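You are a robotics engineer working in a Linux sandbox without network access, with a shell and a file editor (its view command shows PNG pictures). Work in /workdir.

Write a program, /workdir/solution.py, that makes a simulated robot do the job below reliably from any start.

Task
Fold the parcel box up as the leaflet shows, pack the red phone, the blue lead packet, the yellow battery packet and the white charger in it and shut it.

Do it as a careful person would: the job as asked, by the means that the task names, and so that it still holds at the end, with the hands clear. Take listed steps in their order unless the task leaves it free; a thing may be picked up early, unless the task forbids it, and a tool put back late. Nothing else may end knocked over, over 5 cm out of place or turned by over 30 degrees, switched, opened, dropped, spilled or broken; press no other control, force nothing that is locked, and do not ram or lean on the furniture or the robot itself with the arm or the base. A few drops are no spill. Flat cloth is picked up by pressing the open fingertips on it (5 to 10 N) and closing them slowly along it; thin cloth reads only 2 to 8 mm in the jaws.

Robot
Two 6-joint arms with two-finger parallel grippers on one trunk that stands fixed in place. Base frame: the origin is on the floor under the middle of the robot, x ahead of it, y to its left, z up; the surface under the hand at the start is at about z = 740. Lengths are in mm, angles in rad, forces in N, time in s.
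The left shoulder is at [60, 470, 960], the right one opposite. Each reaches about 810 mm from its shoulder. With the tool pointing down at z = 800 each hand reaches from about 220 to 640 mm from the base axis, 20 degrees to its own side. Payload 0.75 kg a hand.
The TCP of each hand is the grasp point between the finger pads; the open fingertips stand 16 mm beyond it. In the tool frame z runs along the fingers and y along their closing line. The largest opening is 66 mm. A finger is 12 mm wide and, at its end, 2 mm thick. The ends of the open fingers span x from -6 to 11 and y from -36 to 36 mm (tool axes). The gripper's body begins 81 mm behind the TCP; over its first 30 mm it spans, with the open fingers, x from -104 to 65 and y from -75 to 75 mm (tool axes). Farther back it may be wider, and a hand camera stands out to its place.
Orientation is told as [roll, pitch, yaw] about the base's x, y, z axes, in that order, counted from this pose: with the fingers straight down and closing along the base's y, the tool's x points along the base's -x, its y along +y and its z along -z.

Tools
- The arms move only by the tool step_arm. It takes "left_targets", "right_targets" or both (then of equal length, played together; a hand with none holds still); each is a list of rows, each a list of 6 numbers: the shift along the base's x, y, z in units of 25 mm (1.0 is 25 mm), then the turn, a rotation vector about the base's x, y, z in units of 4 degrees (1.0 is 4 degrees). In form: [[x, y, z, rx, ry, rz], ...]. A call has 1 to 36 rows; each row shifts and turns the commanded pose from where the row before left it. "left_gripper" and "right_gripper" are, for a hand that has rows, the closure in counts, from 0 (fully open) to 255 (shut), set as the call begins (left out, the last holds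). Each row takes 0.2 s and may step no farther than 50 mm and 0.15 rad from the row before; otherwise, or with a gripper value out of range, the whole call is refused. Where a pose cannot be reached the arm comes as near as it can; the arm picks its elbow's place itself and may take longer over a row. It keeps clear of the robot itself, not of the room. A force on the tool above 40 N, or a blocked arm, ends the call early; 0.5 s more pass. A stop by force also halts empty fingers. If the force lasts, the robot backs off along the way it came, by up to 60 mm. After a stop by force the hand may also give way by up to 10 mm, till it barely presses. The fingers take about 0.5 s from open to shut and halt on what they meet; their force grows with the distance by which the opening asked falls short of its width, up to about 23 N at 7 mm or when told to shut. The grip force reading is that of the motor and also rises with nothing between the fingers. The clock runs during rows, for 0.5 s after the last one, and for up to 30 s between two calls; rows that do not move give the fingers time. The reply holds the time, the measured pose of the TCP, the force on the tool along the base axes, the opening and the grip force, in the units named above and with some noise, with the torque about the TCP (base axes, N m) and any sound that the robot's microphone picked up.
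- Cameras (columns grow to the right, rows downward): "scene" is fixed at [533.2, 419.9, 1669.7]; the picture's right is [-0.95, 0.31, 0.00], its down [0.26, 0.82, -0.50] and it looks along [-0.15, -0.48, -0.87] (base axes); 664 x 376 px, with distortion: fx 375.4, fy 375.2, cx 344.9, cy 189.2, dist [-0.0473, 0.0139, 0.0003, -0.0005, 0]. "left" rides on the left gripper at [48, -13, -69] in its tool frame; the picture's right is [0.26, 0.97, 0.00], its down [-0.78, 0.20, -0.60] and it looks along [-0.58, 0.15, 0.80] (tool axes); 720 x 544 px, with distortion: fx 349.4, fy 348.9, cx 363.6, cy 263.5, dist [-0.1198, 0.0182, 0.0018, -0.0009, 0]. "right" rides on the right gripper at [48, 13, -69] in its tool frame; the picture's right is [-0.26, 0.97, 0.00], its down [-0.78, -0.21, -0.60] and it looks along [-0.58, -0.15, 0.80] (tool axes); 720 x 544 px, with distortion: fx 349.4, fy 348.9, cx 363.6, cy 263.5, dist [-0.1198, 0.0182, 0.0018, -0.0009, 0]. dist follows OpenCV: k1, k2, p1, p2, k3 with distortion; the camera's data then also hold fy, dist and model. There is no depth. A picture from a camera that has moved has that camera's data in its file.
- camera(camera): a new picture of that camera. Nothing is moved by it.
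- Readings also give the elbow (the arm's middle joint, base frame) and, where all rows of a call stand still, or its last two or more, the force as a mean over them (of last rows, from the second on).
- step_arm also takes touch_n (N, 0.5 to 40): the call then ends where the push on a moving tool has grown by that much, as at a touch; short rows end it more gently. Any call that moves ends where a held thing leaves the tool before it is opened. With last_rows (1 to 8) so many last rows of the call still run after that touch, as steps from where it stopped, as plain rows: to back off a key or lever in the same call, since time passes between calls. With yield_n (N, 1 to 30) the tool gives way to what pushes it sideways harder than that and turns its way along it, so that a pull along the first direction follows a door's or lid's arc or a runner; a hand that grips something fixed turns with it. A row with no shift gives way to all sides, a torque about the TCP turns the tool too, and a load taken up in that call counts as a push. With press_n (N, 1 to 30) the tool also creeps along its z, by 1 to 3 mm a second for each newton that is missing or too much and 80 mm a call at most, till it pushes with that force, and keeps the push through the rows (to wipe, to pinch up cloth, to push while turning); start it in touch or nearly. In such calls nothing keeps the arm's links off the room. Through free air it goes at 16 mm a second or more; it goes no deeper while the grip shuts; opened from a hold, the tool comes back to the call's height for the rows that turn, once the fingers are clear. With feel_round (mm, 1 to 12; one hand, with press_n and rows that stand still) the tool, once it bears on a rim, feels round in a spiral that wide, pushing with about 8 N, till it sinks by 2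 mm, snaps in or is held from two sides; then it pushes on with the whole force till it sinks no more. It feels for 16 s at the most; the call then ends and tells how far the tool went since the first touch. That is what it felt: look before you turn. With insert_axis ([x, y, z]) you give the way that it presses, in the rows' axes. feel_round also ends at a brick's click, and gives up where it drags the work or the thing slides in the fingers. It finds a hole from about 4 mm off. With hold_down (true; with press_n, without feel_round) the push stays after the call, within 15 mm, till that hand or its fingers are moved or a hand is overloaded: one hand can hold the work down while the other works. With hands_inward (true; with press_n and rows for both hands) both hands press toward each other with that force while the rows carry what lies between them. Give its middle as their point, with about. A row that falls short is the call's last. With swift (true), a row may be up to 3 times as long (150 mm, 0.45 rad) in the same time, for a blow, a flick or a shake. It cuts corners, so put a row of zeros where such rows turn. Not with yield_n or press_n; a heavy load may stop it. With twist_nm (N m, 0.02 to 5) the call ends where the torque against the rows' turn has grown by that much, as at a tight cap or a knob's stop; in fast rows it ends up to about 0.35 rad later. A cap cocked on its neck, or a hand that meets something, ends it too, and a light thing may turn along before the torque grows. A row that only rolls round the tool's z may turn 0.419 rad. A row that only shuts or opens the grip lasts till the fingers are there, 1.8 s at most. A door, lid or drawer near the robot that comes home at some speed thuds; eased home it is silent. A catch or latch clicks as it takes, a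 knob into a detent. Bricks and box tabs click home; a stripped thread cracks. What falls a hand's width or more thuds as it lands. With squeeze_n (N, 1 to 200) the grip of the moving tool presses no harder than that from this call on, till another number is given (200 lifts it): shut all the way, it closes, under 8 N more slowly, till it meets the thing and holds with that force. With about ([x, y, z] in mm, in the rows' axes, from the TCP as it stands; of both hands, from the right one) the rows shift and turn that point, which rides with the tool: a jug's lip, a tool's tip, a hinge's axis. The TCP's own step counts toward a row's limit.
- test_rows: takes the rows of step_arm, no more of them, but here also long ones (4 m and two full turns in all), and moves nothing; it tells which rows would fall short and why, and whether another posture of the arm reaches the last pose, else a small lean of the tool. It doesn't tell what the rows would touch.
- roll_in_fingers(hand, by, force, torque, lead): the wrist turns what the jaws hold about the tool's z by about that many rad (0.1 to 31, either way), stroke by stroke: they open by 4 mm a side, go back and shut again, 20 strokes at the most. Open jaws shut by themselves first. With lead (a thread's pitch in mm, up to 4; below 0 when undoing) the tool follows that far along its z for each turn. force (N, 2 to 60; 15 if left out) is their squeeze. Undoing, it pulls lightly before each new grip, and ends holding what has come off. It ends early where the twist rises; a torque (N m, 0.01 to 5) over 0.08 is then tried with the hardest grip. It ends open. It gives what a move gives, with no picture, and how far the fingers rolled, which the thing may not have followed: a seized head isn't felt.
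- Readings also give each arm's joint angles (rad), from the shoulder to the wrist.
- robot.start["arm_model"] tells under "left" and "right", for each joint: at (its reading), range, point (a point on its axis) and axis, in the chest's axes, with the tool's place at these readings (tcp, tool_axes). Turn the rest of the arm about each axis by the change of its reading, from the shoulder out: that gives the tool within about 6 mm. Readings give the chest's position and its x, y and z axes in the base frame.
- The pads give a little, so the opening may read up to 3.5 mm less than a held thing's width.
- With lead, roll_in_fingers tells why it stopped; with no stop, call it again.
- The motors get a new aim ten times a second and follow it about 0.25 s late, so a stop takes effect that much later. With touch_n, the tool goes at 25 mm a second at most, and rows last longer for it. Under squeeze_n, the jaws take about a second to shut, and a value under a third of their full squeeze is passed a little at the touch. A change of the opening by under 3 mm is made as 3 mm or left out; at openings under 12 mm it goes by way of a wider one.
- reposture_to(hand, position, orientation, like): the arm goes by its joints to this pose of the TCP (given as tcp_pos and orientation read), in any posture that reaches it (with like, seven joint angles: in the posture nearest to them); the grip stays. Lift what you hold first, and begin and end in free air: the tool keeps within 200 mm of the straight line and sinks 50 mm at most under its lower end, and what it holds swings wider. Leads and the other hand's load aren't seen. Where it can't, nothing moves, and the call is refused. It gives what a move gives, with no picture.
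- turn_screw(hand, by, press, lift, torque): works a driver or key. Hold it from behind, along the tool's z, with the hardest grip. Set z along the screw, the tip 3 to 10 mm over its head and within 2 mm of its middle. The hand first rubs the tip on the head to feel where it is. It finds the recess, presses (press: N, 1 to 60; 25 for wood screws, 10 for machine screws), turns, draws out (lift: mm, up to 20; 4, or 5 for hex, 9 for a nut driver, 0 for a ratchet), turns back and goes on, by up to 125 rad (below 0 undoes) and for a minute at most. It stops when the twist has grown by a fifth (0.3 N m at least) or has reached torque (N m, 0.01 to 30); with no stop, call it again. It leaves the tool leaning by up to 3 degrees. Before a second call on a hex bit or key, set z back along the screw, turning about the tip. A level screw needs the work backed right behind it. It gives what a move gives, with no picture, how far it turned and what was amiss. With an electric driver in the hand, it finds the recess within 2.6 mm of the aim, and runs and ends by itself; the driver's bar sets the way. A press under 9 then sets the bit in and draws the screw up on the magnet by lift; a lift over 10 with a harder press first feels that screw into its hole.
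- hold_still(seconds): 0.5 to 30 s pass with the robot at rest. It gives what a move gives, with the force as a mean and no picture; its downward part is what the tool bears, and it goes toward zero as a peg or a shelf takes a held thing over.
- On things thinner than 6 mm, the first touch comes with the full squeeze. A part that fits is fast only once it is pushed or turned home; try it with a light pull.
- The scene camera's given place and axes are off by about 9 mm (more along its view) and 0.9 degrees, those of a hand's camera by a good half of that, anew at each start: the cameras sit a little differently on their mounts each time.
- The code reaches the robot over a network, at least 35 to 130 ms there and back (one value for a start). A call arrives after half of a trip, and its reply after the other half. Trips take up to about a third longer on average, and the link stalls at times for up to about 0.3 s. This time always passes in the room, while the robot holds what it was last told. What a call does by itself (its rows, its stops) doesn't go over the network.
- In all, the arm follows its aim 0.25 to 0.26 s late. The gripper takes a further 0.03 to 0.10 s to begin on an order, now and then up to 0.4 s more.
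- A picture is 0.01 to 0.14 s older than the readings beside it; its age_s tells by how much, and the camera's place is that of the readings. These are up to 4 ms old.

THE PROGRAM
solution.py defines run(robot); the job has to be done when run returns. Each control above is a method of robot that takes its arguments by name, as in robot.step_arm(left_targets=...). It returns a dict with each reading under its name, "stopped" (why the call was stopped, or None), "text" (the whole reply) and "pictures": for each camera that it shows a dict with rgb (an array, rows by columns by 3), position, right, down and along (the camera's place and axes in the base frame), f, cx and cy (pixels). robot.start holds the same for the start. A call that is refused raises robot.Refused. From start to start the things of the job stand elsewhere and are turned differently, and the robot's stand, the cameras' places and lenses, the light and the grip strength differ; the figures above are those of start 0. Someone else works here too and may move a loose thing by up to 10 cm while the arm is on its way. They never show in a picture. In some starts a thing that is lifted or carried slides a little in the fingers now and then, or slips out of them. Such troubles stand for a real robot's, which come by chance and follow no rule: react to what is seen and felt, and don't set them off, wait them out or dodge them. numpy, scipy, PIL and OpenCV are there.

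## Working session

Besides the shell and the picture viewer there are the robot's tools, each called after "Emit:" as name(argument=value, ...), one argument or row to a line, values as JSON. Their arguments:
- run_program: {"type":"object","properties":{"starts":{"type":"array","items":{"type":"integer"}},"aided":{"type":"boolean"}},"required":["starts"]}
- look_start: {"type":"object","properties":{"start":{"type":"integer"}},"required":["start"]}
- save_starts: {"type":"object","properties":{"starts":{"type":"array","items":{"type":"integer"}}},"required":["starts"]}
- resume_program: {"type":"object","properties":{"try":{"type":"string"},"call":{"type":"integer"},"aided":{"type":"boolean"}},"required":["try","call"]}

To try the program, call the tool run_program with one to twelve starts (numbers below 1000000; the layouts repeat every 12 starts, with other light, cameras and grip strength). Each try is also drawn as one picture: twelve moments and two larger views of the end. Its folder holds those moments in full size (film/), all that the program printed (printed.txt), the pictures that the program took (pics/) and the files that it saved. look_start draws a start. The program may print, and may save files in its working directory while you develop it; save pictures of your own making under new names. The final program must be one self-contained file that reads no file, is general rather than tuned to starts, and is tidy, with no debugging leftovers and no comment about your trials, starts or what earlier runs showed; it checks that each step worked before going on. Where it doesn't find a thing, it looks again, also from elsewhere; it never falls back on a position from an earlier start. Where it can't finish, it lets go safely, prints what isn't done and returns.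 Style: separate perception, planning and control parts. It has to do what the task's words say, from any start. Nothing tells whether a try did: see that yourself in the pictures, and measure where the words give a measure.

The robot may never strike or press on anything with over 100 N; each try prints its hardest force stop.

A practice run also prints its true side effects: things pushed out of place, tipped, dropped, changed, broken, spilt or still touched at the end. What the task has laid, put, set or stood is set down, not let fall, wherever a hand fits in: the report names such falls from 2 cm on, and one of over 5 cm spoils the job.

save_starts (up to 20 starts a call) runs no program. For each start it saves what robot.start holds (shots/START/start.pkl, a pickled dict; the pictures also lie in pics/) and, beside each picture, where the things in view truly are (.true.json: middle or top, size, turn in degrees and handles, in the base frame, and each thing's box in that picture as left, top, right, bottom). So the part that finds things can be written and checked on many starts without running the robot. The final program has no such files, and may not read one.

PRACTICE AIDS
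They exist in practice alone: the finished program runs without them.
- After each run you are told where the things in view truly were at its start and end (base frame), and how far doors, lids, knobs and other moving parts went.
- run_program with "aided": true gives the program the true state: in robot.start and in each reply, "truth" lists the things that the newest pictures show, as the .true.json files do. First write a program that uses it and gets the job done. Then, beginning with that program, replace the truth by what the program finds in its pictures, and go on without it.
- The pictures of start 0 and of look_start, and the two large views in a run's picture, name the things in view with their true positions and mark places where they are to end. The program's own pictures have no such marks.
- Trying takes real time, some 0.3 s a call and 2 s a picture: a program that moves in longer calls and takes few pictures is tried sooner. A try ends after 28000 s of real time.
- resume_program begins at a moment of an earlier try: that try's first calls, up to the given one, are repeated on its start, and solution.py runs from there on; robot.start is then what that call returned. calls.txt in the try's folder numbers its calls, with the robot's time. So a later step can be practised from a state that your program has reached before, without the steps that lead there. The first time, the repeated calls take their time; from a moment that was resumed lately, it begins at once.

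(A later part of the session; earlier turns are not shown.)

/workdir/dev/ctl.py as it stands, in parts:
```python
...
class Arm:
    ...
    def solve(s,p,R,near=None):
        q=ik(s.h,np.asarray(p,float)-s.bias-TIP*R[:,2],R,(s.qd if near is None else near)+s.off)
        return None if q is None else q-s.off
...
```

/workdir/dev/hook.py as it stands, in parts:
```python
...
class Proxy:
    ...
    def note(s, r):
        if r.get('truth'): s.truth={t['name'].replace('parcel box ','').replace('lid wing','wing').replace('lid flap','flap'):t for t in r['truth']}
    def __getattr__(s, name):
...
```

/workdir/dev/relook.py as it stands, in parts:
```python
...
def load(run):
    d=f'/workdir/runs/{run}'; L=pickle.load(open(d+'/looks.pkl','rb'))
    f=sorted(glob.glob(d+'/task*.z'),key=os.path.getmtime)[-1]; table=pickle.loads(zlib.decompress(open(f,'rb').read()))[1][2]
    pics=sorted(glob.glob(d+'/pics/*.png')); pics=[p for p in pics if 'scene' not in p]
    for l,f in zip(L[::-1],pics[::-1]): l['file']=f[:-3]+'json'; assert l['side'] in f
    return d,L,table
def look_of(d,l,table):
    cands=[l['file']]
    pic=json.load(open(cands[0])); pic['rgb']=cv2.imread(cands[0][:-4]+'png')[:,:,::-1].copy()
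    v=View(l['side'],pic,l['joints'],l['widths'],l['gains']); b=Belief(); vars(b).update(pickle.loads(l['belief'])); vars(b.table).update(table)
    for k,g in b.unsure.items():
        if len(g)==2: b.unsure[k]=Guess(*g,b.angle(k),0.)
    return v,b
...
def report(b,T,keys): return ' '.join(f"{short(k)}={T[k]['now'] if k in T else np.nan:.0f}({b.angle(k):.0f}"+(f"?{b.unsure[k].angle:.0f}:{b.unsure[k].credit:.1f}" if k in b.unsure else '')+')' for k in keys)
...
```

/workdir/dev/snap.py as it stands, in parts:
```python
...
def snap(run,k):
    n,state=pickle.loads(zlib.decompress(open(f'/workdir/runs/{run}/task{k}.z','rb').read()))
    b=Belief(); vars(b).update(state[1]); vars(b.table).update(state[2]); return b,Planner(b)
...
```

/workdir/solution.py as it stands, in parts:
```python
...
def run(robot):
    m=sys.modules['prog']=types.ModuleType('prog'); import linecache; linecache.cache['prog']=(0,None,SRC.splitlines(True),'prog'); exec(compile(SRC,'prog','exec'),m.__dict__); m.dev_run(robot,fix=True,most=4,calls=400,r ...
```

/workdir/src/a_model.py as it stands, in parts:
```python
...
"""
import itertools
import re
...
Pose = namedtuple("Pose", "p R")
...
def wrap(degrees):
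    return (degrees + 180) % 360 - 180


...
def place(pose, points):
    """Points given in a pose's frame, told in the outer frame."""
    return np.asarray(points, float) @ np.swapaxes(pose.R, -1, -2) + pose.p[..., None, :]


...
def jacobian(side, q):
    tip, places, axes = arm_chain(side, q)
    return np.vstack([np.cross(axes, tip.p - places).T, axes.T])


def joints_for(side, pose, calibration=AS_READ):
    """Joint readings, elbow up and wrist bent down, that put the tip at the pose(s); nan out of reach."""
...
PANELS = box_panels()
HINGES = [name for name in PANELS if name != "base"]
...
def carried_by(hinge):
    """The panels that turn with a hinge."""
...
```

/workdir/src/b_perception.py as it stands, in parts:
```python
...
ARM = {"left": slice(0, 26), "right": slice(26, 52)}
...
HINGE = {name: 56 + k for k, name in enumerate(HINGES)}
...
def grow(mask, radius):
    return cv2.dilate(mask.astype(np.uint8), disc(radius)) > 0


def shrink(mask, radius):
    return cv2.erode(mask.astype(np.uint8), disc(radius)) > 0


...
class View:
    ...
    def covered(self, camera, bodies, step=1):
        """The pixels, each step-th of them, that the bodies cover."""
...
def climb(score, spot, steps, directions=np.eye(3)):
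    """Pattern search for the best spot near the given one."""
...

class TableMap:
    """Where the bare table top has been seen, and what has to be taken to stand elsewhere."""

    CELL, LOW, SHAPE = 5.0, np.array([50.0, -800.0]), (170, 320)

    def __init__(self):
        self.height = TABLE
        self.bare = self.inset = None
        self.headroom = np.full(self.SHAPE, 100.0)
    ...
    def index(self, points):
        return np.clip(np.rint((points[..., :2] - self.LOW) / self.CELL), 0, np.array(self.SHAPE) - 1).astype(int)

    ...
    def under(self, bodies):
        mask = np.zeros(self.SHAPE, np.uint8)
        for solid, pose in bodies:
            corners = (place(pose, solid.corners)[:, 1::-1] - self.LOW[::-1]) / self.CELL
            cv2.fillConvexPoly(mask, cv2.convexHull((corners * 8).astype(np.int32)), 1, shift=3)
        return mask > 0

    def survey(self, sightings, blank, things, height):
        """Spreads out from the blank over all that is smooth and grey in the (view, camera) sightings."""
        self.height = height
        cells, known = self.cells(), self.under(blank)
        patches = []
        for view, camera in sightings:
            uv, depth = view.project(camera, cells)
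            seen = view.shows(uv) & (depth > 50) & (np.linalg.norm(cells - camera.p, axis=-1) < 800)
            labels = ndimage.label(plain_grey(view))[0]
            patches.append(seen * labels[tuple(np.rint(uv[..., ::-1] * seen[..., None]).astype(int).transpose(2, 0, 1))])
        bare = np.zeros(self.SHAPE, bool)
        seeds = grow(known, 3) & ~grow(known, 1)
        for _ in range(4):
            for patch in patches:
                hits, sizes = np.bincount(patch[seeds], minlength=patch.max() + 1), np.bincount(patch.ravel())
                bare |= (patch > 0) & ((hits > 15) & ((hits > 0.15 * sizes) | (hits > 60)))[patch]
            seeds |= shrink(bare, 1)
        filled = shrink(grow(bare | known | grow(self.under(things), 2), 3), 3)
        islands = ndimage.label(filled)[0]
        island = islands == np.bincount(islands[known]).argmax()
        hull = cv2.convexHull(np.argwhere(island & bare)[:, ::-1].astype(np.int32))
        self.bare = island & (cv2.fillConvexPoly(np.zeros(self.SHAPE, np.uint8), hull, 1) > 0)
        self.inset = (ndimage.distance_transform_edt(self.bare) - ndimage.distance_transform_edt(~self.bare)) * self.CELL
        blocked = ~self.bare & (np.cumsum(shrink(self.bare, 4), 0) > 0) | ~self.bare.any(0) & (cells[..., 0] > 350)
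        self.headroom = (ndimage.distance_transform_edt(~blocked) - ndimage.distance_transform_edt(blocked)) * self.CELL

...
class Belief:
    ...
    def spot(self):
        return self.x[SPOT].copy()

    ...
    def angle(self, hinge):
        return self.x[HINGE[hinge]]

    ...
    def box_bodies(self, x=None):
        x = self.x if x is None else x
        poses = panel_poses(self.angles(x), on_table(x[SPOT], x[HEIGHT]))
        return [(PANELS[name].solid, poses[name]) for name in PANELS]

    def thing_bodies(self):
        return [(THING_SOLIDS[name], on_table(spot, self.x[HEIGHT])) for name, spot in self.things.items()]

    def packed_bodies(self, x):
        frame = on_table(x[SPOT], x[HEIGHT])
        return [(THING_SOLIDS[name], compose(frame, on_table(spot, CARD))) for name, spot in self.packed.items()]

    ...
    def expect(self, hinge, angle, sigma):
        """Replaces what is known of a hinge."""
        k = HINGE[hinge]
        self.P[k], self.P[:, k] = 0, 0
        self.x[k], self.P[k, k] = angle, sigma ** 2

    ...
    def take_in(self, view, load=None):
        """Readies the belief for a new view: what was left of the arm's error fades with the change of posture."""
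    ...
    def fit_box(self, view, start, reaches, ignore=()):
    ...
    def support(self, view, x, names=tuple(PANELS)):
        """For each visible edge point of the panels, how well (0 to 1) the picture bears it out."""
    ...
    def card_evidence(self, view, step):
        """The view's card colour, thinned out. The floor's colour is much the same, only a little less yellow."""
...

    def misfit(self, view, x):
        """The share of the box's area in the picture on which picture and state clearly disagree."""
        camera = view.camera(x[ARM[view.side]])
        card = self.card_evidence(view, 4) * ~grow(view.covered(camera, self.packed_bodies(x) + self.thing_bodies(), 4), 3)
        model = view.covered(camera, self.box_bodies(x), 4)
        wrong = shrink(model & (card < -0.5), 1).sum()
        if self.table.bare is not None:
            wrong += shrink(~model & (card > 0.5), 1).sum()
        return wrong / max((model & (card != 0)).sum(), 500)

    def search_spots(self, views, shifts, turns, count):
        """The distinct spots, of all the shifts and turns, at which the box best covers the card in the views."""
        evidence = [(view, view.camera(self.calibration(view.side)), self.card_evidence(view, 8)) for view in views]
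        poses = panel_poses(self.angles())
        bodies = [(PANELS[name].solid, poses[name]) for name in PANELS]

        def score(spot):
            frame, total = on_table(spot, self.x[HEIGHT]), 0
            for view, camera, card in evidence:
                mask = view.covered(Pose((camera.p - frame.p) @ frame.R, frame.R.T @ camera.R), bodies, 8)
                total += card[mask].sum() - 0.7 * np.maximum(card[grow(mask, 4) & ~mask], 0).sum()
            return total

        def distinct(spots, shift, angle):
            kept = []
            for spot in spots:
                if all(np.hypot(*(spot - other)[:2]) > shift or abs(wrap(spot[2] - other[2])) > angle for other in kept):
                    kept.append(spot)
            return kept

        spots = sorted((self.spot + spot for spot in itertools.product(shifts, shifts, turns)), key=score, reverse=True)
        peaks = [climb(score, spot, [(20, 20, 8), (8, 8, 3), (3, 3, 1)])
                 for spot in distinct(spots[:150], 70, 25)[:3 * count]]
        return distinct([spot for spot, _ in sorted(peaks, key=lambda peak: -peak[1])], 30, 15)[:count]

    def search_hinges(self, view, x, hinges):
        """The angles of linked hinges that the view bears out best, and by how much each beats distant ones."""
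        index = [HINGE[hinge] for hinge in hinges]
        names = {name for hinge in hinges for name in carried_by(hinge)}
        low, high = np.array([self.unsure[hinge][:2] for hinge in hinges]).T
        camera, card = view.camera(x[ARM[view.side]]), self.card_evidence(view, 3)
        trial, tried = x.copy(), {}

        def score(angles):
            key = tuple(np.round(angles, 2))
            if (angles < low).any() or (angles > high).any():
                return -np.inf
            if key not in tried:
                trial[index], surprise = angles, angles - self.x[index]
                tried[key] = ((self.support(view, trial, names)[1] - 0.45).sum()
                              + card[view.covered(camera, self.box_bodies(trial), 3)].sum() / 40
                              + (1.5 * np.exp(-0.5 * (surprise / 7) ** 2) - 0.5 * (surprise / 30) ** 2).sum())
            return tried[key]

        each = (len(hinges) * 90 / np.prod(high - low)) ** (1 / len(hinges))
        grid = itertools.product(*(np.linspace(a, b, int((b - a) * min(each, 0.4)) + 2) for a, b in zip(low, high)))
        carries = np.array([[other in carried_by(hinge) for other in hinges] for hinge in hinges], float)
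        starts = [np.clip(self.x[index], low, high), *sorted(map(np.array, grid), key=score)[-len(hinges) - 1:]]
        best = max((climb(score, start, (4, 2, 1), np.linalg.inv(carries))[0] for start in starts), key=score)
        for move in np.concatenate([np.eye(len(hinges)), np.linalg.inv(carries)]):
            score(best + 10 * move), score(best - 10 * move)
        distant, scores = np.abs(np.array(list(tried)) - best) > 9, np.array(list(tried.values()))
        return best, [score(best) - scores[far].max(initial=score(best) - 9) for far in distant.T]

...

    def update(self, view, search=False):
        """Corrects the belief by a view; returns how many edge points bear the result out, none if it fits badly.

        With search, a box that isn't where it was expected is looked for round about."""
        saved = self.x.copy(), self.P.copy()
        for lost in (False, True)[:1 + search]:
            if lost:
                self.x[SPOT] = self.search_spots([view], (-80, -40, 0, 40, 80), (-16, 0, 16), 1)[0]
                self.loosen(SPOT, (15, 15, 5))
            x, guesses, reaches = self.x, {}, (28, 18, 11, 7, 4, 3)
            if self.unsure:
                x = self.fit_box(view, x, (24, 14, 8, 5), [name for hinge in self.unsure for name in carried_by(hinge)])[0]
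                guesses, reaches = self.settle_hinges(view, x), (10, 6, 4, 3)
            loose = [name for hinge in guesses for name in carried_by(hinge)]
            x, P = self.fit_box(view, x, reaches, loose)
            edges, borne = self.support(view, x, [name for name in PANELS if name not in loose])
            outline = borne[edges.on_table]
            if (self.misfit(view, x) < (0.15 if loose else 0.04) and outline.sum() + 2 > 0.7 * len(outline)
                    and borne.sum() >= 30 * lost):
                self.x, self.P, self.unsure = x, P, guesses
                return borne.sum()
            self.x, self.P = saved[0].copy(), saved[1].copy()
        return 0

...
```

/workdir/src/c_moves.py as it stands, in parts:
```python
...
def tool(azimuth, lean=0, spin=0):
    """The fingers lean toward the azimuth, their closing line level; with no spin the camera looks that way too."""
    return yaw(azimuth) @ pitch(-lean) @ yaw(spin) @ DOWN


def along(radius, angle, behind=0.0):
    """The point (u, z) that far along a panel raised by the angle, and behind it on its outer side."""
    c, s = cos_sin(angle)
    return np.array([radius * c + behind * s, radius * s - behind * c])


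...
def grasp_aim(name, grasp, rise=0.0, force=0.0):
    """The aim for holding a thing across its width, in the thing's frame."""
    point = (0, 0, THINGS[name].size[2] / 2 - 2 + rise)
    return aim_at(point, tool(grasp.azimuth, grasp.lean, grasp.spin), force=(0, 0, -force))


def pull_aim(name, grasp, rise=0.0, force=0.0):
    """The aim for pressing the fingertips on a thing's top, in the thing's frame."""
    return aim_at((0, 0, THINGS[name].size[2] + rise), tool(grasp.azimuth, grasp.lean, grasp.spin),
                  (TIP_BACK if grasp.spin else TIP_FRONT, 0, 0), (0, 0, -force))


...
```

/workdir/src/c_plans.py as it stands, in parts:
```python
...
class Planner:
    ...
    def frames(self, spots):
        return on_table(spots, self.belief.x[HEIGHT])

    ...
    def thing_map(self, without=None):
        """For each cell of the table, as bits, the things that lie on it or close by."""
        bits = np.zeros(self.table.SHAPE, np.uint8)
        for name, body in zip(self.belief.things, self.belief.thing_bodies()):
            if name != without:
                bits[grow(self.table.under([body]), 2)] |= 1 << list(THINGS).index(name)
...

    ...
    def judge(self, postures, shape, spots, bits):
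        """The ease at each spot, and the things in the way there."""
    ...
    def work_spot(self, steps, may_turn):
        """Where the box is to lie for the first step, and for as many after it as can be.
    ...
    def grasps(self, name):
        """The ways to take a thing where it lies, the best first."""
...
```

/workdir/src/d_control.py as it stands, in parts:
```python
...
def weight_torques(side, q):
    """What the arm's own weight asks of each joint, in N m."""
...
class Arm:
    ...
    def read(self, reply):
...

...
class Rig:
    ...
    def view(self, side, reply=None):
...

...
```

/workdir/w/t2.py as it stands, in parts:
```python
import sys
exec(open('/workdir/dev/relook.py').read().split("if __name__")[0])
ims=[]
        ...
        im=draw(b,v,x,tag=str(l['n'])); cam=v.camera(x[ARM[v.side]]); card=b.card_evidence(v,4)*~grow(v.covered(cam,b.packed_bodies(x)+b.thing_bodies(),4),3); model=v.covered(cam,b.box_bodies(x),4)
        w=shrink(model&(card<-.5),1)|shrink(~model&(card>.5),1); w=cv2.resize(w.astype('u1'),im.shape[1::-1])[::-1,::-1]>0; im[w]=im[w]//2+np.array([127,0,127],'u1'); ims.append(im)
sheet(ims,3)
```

```bash
cd /workdir && cat > w/t4.py <<'EOF'
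exec(open('/workdir/dev/lib.py').read())
def reading(side,p,d,az,F=16,mu=.55):
    d=np.r_[d,0]/np.linalg.norm(d); R=tool(az,0); q=joints_for(side,Pose(np.r_[p,743.],R)); q2=joints_for(side,Pose(np.r_[p,743.]+d,R))
    w=weight_torques(side,q); tau=Arm.FRICTION/Arm.GIVE*np.sign(q2-q)*[1,.45+abs(w[1])/11.8,1,1,1,1]
    f=-np.linalg.solve(jacobian(side,q).T*1e-3,tau)[:3]
    return f, [round(np.linalg.norm(f+[0,0,F]-mu*(F+1)*d),1) for F in (16,13,10)]
print('stop8',*reading('right',(425,-300),(0,1),76)); print('stop10',*reading('right',(423,-100),(0,1),96))
print('ok10',*reading('right',(428,-60),(0,1),96)); print('ok7',*reading('right',(400,-70),(48,-125),98)); print('ok7b',*reading('right',(410,-150),(-36,-54),98))
print('ok55',*reading('right',(470,-100),(-41,40),270));print('ok55',*reading('right',(350,-60),(12,50),270)); print('ok55 l',*reading('left',(350,-30),(-30,-9),90))
EOF
python w/t4.py; sed -n 1,140p src/a_model.py | grep -n -E "^[A-Z_, ]+ =" | cut -c1-200; sed -n 140,312p src/a_model.py | grep -E "^[A-Z_, ]+ =|^def |^class " | cut -c1-220
```

```text
stop8 [-19.3 -10.   10.5] [np.float64(38.1), np.float64(35.2), np.float64(32.4)]
stop10 [-23.1 -24.6   9.5] [np.float64(48.3), np.float64(45.6), np.float64(43.0)]
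ok10 [-28.  -32.3   9.3] [np.float64(56.2), np.float64(53.6), np.float64(51.2)]
ok7 [22.2 27.2 -9.4] [np.float64(41.1), np.float64(39.6), np.float64(38.4)]
ok7b [19.6 19.  -9.8] [np.float64(37.0), np.float64(35.0), np.float64(33.2)]
ok55 [32.5 28.4 -9.2] [np.float64(45.4), np.float64(44.6), np.float64(44.0)]
ok55 [-17.1 -25.6   9.5] [np.float64(47.2), np.float64(44.3), np.float64(41.4)]
ok55 l [ 30.7 -51.6  -9.1] [np.float64(63.3), np.float64(62.5), np.float64(61.8)]
29:UP = np.array([0.0, 0.0, 1.0])
30:TABLE = 740.0
45:    R = np.zeros(np.shape(angle) + (3, 3))
133:SIDES = ("left", "right")
134:OTHER = {"left": "right", "right": "left"}
135:HANDED = {"left": -1.0, "right": 1.0}
136:SHOULDER = {"left": np.array([60.0, 470, 960]), "right": np.array([60.0, -470, 960])}
137:JOINT_LOW = np.array([-3.054, -1.815, 0.035, -3.054, 0.0, -3.054])
138:JOINT_HIGH = np.array([3.054, 1.2217, 3.1067, 3.054, 2.199, 3.054])
139:JOINT_AXES = (2, 1, 1, 2, 1, 2)
140:LINKS = np.array([[0, 0, 0], [59.5, 0, 300], [0, 0, 200], [0, 0, 100], [0, 0, 104.8], [0, 0, 111]])
LINKS = np.array([[0, 0, 0], [59.5, 0, 300], [0, 0, 200], [0, 0, 100], [0, 0, 104.8], [0, 0, 111]])
TIP_AHEAD = 16.0
DOWN = np.diag([-1.0, 1, -1])
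ZEROS, FOOT, FOOT_TILT, LENGTHS = slice(0, 6), slice(6, 9), slice(9, 11), slice(11, 14)
CAMERA, CAMERA_TURN, REST, REST_TURN = slice(14, 17), slice(17, 20), slice(20, 23), slice(23, 26)
CALIBRATION_SIGMA = np.r_[0.02, 0.015, 0.015, 0.05, 0.05, 0.05, [3.5] * 3, [0.007] * 2, [1.0] * 3,
AS_READ = np.zeros(26)
def arm_chain(side, q, calibration=AS_READ):
        R = R @ about(axis, sign * angle)
def tip_pose(side, q, calibration=AS_READ):
def jacobian(side, q):
def joints_for(side, pose, calibration=AS_READ):
    R = foot.T @ turn(-calibration[REST_TURN]) @ pose.R
    M = np.swapaxes(about(2, swing) @ about(1, lift + bend + crank), -1, -2) @ R
OPEN = 66.0
TIP_BACK, TIP_FRONT, TIP_MIDDLE = -1.7, 8.0, 3.1
FINGER_SECTIONS = ((0, TIP_BACK, TIP_FRONT, 0, 3), (40, -16.5, 16.1, 4.2, 20.4), (88, -30, 36, 5, 38))
HAND_BODY = [block((-30, -75, -122), (30, 75, -88)), block((-105, -21, -148), (-30, 21, -100)),
DECK = block((-200, -610, 770), (195, 610, 833), 200)
def finger(sign, sections, spacing=8.0):
FINGER_ENDS = {sign: finger(sign, FINGER_SECTIONS[:2], 3.0) for sign in (-1, 1)}
FINGER_ROOTS = {sign: finger(sign, FINGER_SECTIONS[1:]) for sign in (-1, 1)}
def finger_pose(tip, sign, width):
def hand_bodies(tip, width):
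CARD = 2.6
SIDE_X, SIDE_LENGTH, EAR_Y = 101.5, 55.1, 78.3
FRONT_Y, TOP_Y, INNER_Y, INNER_EDGE = -81.7, -136.7, -143.3, -196.2
BACK_Y, LID_Y, FLAP_Y, FLAP_EDGE = 81.6, 136.8, 290.5, 339.0
WING_X, WING_LENGTH = 98.0, 47.5
def panel(parent, hinge, outward, outline):
def strip(half_width, near, far, far_half_width=None):
def side_name(sx):
def wing_name(sx):
def ear_name(sx, sy):
def box_panels():
PANELS = box_panels()
HINGES = [name for name in PANELS if name != "base"]
def panel_poses(angles, frame=Pose(np.zeros(3), np.eye(3))):
        R = turn(axis * np.radians(angles.get(name, 0.0)))
def carried_by(hinge):
THINGS = {
THING_SOLIDS = {name: block((-w / 2, -l / 2, 0), (w / 2, l / 2, h)) for name, ((w, l, h), _) in THINGS.items()}
THING_TOPS = {name: block((1 - w / 2, 1 - l / 2, h - 1), (w / 2 - 1, l / 2 - 1, h)) for name, ((w, l, h), _) in THINGS.items()}
```

```bash
cd /workdir && cat > w/t5.py <<'EOF'
exec(open('/workdir/dev/snap.py').read())
b,pl=snap('054_start0',1); name='red phone'; here=b.things[name]; bits=pl.thing_map(name)
print(b.spot,pl.work_spot(FOLDING,True)[::2])
res=[]
for g in itertools.starmap(Grasp, itertools.product(SIDES, range(0, 360, 20), (15, 25, 35,42), (0, 180))):
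    e=[pl.judge([Posture(g.side, pull_aim(name, g, rise), PULL_OPENING)], None, here[None], bits)[0][0] for rise in (0,CARRY)]
    res.append((min(e),e,g))
for r in sorted(res,reverse=True)[:6]: print(r)
taken = (bits > 0) | pl.table.under(b.box_bodies())
room = np.minimum(ndimage.distance_transform_edt(~taken) * 5, pl.table.inset + 10)
moves = np.array([(*along(length, heading), spin) for length in (35, 60, 90, 130) for heading in range(0, 360, 15) for spin in (0, 30, -30)])
ways = here + moves[:, None] * np.linspace(0, 1, 11)[:, None]
free = pl.table.at(room, place(pl.frames(ways), THING_SOLIDS[name].probes)).min(-1)[:, 1:].min(-1)
takes = np.max([pl.judge([Posture(g.side, grasp_aim(name, g, rise), OPEN) for rise in (0, CARRY)], None, ways[:, -1], bits)[0] for g in itertools.starmap(Grasp, itertools.product(SIDES, (90, -90), (0, 15,30), (0,)))],0)
w=np.minimum(3*free-3,takes)
for k in np.argsort(-w)[:6]: print(moves[k],free[k],takes[k])
for n in THINGS: print(n,b.things[n],pl.grasps(n)[:1])
print(THINGS)
EOF
python w/t5.py; cat dev/dry2.py | cut -c1-220
```

```text
[ 300.2 -147.9  115.2] (array([428.,   5., 180.]), np.uint8(15))
(np.float64(22.0), [np.float64(22.0), np.float64(22.0)], Grasp(side='left', azimuth=240, lean=42, spin=180))
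(np.float64(22.0), [np.float64(22.0), np.float64(22.0)], Grasp(side='left', azimuth=240, lean=42, spin=0))
(np.float64(22.0), [np.float64(22.0), np.float64(22.0)], Grasp(side='left', azimuth=220, lean=42, spin=0))
(np.float64(22.0), [np.float64(22.0), np.float64(22.0)], Grasp(side='left', azimuth=220, lean=35, spin=0))
(np.float64(22.0), [np.float64(22.0), np.float64(22.0)], Grasp(side='left', azimuth=200, lean=42, spin=180))
(np.float64(22.0), [np.float64(22.0), np.float64(22.0)], Grasp(side='left', azimuth=200, lean=42, spin=0))
[-30.3 -17.5 -30. ] 10.0 17.041321880855403
[-33.8  -9.1 -30. ] 5.0 22.0
[-24.7 -24.7 -30. ] 11.180339887498949 10.428814326565087
[ 45.   77.9 -30. ] 5.0 8.01861845097847
[ 65.  112.6 -30. ] 5.0 4.794883997315019
[-17.5 -30.3 -30. ] 11.180339887498949 2.4427884293729716
red phone [636.7 122.7 115.5] []
blue lead packet [548.5 205.6  30. ] [Grasp(side='left', azimuth=90, lean=0, spin=180)]
yellow battery packet [ 605.6 -124.9  151.5] [Grasp(side='right', azimuth=-90, lean=22, spin=180)]
white charger [526.1  48.7  27.5] [Grasp(side='left', azimuth=-90, lean=15, spin=180)]
{'red phone': Thing(size=(49, 112, 17), berth=(49, 5)), 'blue lead packet': Thing(size=(42, 85, 20), berth=(-3, -14)), 'yellow battery packet': Thing(size=(44, 66, 16), berth=(-52, 32)), 'white charger': Thing(size=(40, 52, 24), berth=(-52, -32))}
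"""kinematic dry run of the whole job on a surveyed scene"""
exec(open('/workdir/dev/lib.py').read())
import traceback
def dry(s,verbose=False):
    class A:
        def __init__(a,side): a.side=side; a.q=a.goal=PARK.copy(); a.wrench=np.zeros(6); a.width=66.
    class R:
        def __init__(r): r.arms={h:A(h) for h in SIDES}; r.calls=r.rows=r.pics=0; r.worst=[99,99]
        def view(r,side,reply=None): r.pics+=1
        clicks=0
        def play(r,paths,grip=None,squeeze=None,free=False,carrying=False):
          r.clicks+=1
          for side,path in paths.items():
            a=r.arms[side]; r.calls+=-(-len(path)//36); r.rows+=len(path)
            if grip is not None and not squeeze or grip==0: a.width=grip if grip or not r.thing else r.thing
            for q,w in path[::3]+path[-1:]:
                c=job.planner.clearances(side,q,a.width,job.hands.bodies(OTHER[side])); r.worst=np.minimum(r.worst,c[[0,3]]+[99*(len(paths)>1),0])
            a.q=a.goal=path[-1][0]; a.wrench=path[-1][1]
    job=Job.__new__(Job); job.rig=rig=R(); job.belief=b=scene(s); job.planner=Planner(b); job.hands=h=Hands(rig,b,job.planner); job.done=[]; rig.thing=0
    def observe(side,search=False): rig.pics+=1; b.unsure={}; return None,True
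    h.observe=observe; b.take_in=lambda *a:None
    def fot(name,v): rig.thing=THINGS[name].size[0]-1; return True
    def fib(name,v): rig.thing=0; b.packed[name]=np.r_[THINGS[name].berth,0]; return True
    b.find_on_table=fot; b.find_in_box=fib; out=[]
    d0=h.drag
    def drag(holds,way): out.append('  drag '+' + '.join(f'{hold.side[0]} {hold.panel}{hold.x},{hold.y} az{hold.azimuth} l{hold.lean} s{hold.spin}' for hold in holds)+f' -> {way[-1].round()}'); d0(holds,way)
    h.drag=drag; m0=job.move_aside
    def aside(bl,sp): old=dict(b.things); m0(bl,sp); out.extend(f'  aside {n} {old[n].round()} -> {b.things[n].round()}' for n in old if (old[n]!=b.things[n]).any()); rig.thing=0
    job.move_aside=aside; p0=h.pull
    def pull(n,g,way): out.append(f'  pull {n} {tuple(g)} {way[0].round()} -> {way[-1].round()}'); p0(n,g,way); rig.thing=0
    h.pull=pull
    def rec(t,*a): raise RuntimeError(t)
    job.recover=rec; T=time.time()
    for name,f in list(job.tasks())[1:]:
        t=time.time(); rig.worst=[99,99]
        try: f()
        except Exception as e:
            out.append(f'FAIL {name}: {e}')
            if verbose or not isinstance(e,(RuntimeError,Trouble)): out.append(traceback.format_exc()[-900:])
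            break
        if verbose or rig.worst[0]<5 or rig.worst[1]<0: out.append(f'{name} t{time.time()-t:.0f} gap/room {rig.worst}')
    print(f'== {s} {scene(s).spot.round()} calls {rig.calls} rows {rig.rows} pics {rig.pics} t{time.time()-T:.0f}\n'+'\n'.join(out),flush=True)
    return job
if __name__=='__main__':
    for s in sys.argv[1:]: dry(int(s.rstrip('v')),s.endswith('v'))
```

```bash
cd /workdir && cat > dev/evalu.py <<'EOF'
"""replays all logged looks of the given runs; prints those that go wrong"""
import sys
exec(open('/workdir/dev/relook.py').read().split("if __name__")[0])
from multiprocessing import Pool
def one(run):
    d,L,table=load(run); out=[]; c=np.zeros(6)
    for l in L:
        if l['n']<15 or not l['truth']: continue
        B=pickle.loads(l['belief'])
        if mode=='u' and not B['unsure']: continue
        v,b=look_of(d,l,table); T=l['truth']; keys=list(b.unsure)
        if any(k in T and not b.unsure[k].low-6<=T[k]['now']<=b.unsure[k].high+6 for k in keys): continue
        if any(k in T and k not in keys and abs(T[k]['now']-b.angle(k))>9 for k in HINGES): continue
        if 'parcel box' in T and np.abs(b.spot[:2]-T['parcel box']['centre'][:2]).max()>25: continue
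        t=time.process_time(); b.take_in(v,l['load']); r=b.update(v); t=time.process_time()-t
        wrong=[k for k in HINGES if k in T and k not in b.unsure and abs(T[k]['now']-b.angle(k))>7]
        c+=[1,r<=8,len(keys),len(b.unsure),len(wrong),t]
        if wrong or r<=8: out.append(f"{run[2:3]}/{run[9:]}:{l['n']}{l['side'][0]} r{r:.0f} {report(b,T,wrong or keys)}")
    return out,c
mode=sys.argv[1]; runs=[r for p in sys.argv[2:] for r in sorted(map(os.path.basename,glob.glob('/workdir/runs/'+p+'*'))) if os.path.exists(f'/workdir/runs/{r}/looks.pkl')]
with Pool(2) as p: R=p.map(one,runs,1)
print('\n'.join(o for out,c in R for o in out)); print('looks bad unsure left wrong time',sum(c for _,c in R))
EOF
OMP_NUM_THREADS=1 OPENBLAS_NUM_THREADS=1 python dev/evalu.py u 053 054 055
```

```text
3/1:102r r99 rbe=91(77)
3/4:127l r0 rs=0(0?0:0.0)
3/4:129l r0 rs=0(0?0:0.0)
3/4:259l r0 rs=0(1?1:0.0)
3/4:261l r0 rs=0(1?1:0.0)
3/4:393l r0 rs=0(1?1:0.0)
3/4:526l r0 rs=0(1?1:0.0)
3/4:530l r0 rs=0(1?1:0.0)
3/4:534l r0 rs=0(1?1:0.0)
3/4:536l r0 rs=0(1?1:0.0)
3/7:220l r0 fw=45(46?46:0.0)
3/9:69r r41 ls=13(31)
4/0:15l r0 rs=nan(-0?-0:1.0)
4/10:270l r0 fw=87(88?88:0.0) wt=50(57?57:0.0) iw=96(120?120:0.0)
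4/10:281l r44 fw=51(86)
4/4:43r r0 rs=16(14?14:0.0)
4/4:116r r0 rbe=90(89?89:1.0)
4/4:118r r0 rbe=90(89?89:1.0)
4/4:131r r0 lbe=87(89?89:1.0)
4/4:133r r0 lbe=87(89?89:1.0)
4/7:84r r41 ls=15(32)
4/9:64r r41 ls=12(34)
5/7:323r r0 lid=12(20)
looks bad unsure left wrong time [175.   18.  245.  100.    6.  123.7]
```

```bash
cd /workdir && python - <<'EOF'
import re
p='src/b_perception.py'; s=open(p).read()
a=s.index("    def misfit(self, view, x):"); b=s.index("    def search_spots(")
s=s[:a]+'''    def misfit(self, view, x):
        """The share of the box's area in the picture on which picture and state clearly disagree, at its outline."""
        camera = view.camera(x[ARM[view.side]])
        card = self.card_evidence(view, 4) * ~grow(view.covered(camera, self.packed_bodies(x) + self.thing_bodies(), 4), 3)
        model = view.covered(camera, self.box_bodies(x), 4)
        wrong = shrink(model & (card < -0.5) | ~model & (card > 0.5) & (self.table.bare is not None), 1)
        patches, outline = ndimage.label(wrong)[0], grow(model, 2) & ~shrink(model, 2)
        return (wrong & np.isin(patches, patches[outline])).sum() / max((model & (card != 0)).sum(), 500)

'''+s[b:]
a=s.index("    def search_hinges("); b=s.index("    def update(self, view, search=False):")
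s=s[:a]+'''    def hinge_scorer(self, view, x, hinges, names):
        """A function that tells how well angles of these hinges agree with the named panels' edges and with the card."""
        index, (low, high) = [HINGE[hinge] for hinge in hinges], np.array([self.unsure[hinge][:2] for hinge in hinges]).T
        camera, card, trial = view.camera(x[ARM[view.side]]), self.card_evidence(view, 3), x.copy()

        @functools.cache
        def score(*angles):
            trial[index], surprise = angles, angles - self.x[index]
            if (angles < low - 0.01).any() or (angles > high + 0.01).any():
                return -np.inf
            return ((self.support(view, trial, names)[1] - 0.45).sum()
                    + card[view.covered(camera, self.box_bodies(trial), 3)].sum() / 40
                    + (1.5 * np.exp(-0.5 * (surprise / 7) ** 2) - 0.5 * (surprise / 30) ** 2).sum())

        return lambda angles: score(*np.round(angles, 2))

    def search_hinges(self, view, x, hinges):
        """The state with the angles of linked hinges that the view bears out best, and by how much each beats distant ones."""
        index, (low, high) = [HINGE[hinge] for hinge in hinges], np.array([self.unsure[hinge][:2] for hinge in hinges]).T
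        names = {name for hinge in hinges for name in carried_by(hinge)}
        others = {name for hinge in self.unsure for name in carried_by(hinge)} - names
        score = self.hinge_scorer(view, x, hinges, names)
        each = (len(hinges) * 90 / np.prod(high - low)) ** (1 / len(hinges))
        grid = itertools.product(*(np.linspace(a, b, int((b - a) * min(each, 0.4)) + 2) for a, b in zip(low, high)))
        grid = sorted(map(np.array, grid), key=score, reverse=True)
        moves = np.linalg.inv([[other in carried_by(hinge) for other in hinges] for hinge in hinges])
        starts = [np.clip(self.x[index], low, high), *grid[:len(hinges) + 1], *distinct(grid, 9, 3)]
        peaks = sorted((climb(score, start, (4, 2, 1), moves)[0] for start in starts), key=score, reverse=True)
        rivals = []
        for angles in distinct([*peaks[:1], starts[0], *peaks[1:]], 4, 4):
            fitted = x.copy()
            fitted[index] = angles
            fitted = self.fit_box(view, fitted, (8, 5, 3), others)[0]
            fitted[index] = np.clip(fitted[index], low, high)
            rivals.append((self.hinge_scorer(view, fitted, hinges, set(PANELS) - others)(fitted[index]), fitted))
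        top, best = max(rivals, key=lambda rival: rival[0])
        near = self.hinge_scorer(view, best, hinges, names)
        nudged = [best[index] + 10 * move for move in np.concatenate([np.eye(len(hinges)), moves, -np.eye(len(hinges)), -moves])]
        leads = [(top - merit, fitted[index]) for merit, fitted in rivals]
        leads += [(near(best[index]) - near(angles), angles) for angles in nudged + distinct(grid, 9, 6)]
        return best, [min(9, *(lead for lead, angles in leads if abs(angles[k] - best[i]) > 9)) for k, i in enumerate(index)]

    def settle_hinges(self, view, x):
        """The state with the unsure hinges as the view suggests, and the guesses for those that remain unsure."""
        guesses, settled = {}, []
        for root in (name for name in HINGES if PANELS[name].parent == "base"):
            hinges = [name for name in carried_by(root) if name in self.unsure]
            if hinges:
                x, leads = self.search_hinges(view, x, hinges)
                for hinge, lead in zip(hinges, leads):
                    guess, angle = self.unsure[hinge], x[HINGE[hinge]]
                    credit = lead + guess.credit * (1 if abs(angle - guess.angle) < 9 else -1)
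                    if credit > 2.5:
                        settled.append(hinge)
                    else:
                        guesses[hinge] = guess._replace(angle=angle if credit > 0 else guess.angle, credit=abs(credit))
        for hinge in settled:
            self.expect(hinge, x[HINGE[hinge]], 4)
        return x, guesses

'''+s[b:]
s=s.replace("guesses, reaches = self.settle_hinges(view, x), (10, 6, 4, 3)","(x, guesses), reaches = self.settle_hinges(view, x), (8, 5, 4, 3)")
s=s.replace('''        def distinct(spots, shift, angle):
            kept = []
            for spot in spots:
                if all(np.hypot(*(spot - other)[:2]) > shift or abs(wrap(spot[2] - other[2])) > angle for other in kept):
                    kept.append(spot)
            return kept

''','')
s=s.replace('''        peaks = [climb(score, spot, [(20, 20, 8), (8, 8, 3), (3, 3, 1)])
                 for spot in distinct(spots[:150], 70, 25)[:3 * count]]
        return distinct([spot for spot, _ in sorted(peaks, key=lambda peak: -peak[1])], 30, 15)[:count]''','''        peaks = [climb(score, spot, [(20, 20, 8), (8, 8, 3), (3, 3, 1)]) for spot in distinct(spots[:150], (65, 65, 25), 3 * count)]
        return distinct([spot for spot, _ in sorted(peaks, key=lambda peak: -peak[1])], (28, 28, 15), count)''')
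s=s.replace('''class TableMap:''','''def distinct(candidates, apart, count):
    """The first so many candidates that differ from each earlier one by more than apart in some figure."""
    kept = []
    for candidate in candidates:
        if len(kept) < count and all((np.abs(candidate - other) > apart).any() for other in kept):
            kept.append(candidate)
    return kept


class TableMap:''')
s=s.replace("hull = cv2.convexHull(np.argwhere(island & bare)[:, ::-1].astype(np.int32))","hull = cv2.convexHull(np.argwhere(grow(shrink(island & bare, 6), 6))[:, ::-1].astype(np.int32))")
open(p,'w').write(s)
p='src/a_model.py'; s=open(p).read()
s=s.replace("import itertools","import functools\nimport itertools"); open(p,'w').write(s)
EOF
head -16 src/a_model.py; OMP_NUM_THREADS=1 OPENBLAS_NUM_THREADS=1 python dev/evalu.py u 053 054 055
```

```text
"""Folds a flat parcel box with two arms, packs four things in it and shuts it.

Parts: models (arms, hands, box, things), perception, planning, control, and the job itself.
Lengths are in mm, forces in N, joint angles in rad, hinge and tool angles in degrees.

Box frame: origin on the table under the middle of the base, x across, y toward the lid, z up.
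Tip frame: the tool frame moved forward to the fingertips.
"""
import functools
import itertools
import re
from collections import namedtuple

import cv2
import numpy as np
from scipy import ndimage
3/4:127l r0 rs=0(0?0:0.0)
3/4:129l r0 rs=0(0?0:0.0)
3/4:259l r0 rs=0(1?1:0.0)
3/4:261l r0 rs=0(1?1:0.0)
3/4:391l r0 rs=0(1?1:0.0)
3/4:393l r0 rs=0(1?1:0.0)
3/4:522l r0 rs=0(1?1:0.0)
3/4:526l r0 rs=0(1?1:0.0)
3/4:528l r0 rs=0(1?1:0.0)
3/4:530l r0 rs=0(1?1:0.0)
3/4:532l r0 rs=0(1?1:0.0)
3/4:534l r0 rs=0(1?1:0.0)
3/4:536l r0 rs=0(1?1:0.0)
4/0:15l r0 rs=nan(-0?-0:1.0)
4/10:270l r0 fw=87(88?88:0.0) wt=50(57?57:0.0) iw=96(120?120:0.0)
4/10:281l r45 fw=51(85)
5/7:323r r0 lid=12(20)
looks bad unsure left wrong time [175.   16.  245.   99.    2.  134.9]
```

```bash
cd /workdir && sed -i 's/w=shrink(model&(card<-.5),1)|shrink(~model&(card>.5),1);/w=shrink(model\&(card<-.5)|~model\&(card>.5),1);/' w/t2.py && python w/t2.py 053_start4:127,391,522 054_start10:281 054_start0:15; grep -E "^#(127|391|522) look" runs/053_start4/log.txt | cut -c1-100
```

```text
127 misfit 0.102 outline 91/114 all 103/127
391 misfit 0.112 outline 93/116 all 103/129
522 misfit 0.116 outline 95/119 all 106/131
281 misfit 0.079 outline 43/64 all 67/115
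15 misfit 0.000 outline 0/0 all 0/0
#127 look l BAD d[ 8. -2. -1.] 
#391 look l BAD d[ 8. -2. -0.] fw=0 wt=0(-3) rw=0(3) lfe=0
#522 look l ok d[ 7. -1. -0.] fw=0(3) wt=0(-3) lfe=0(3)
```

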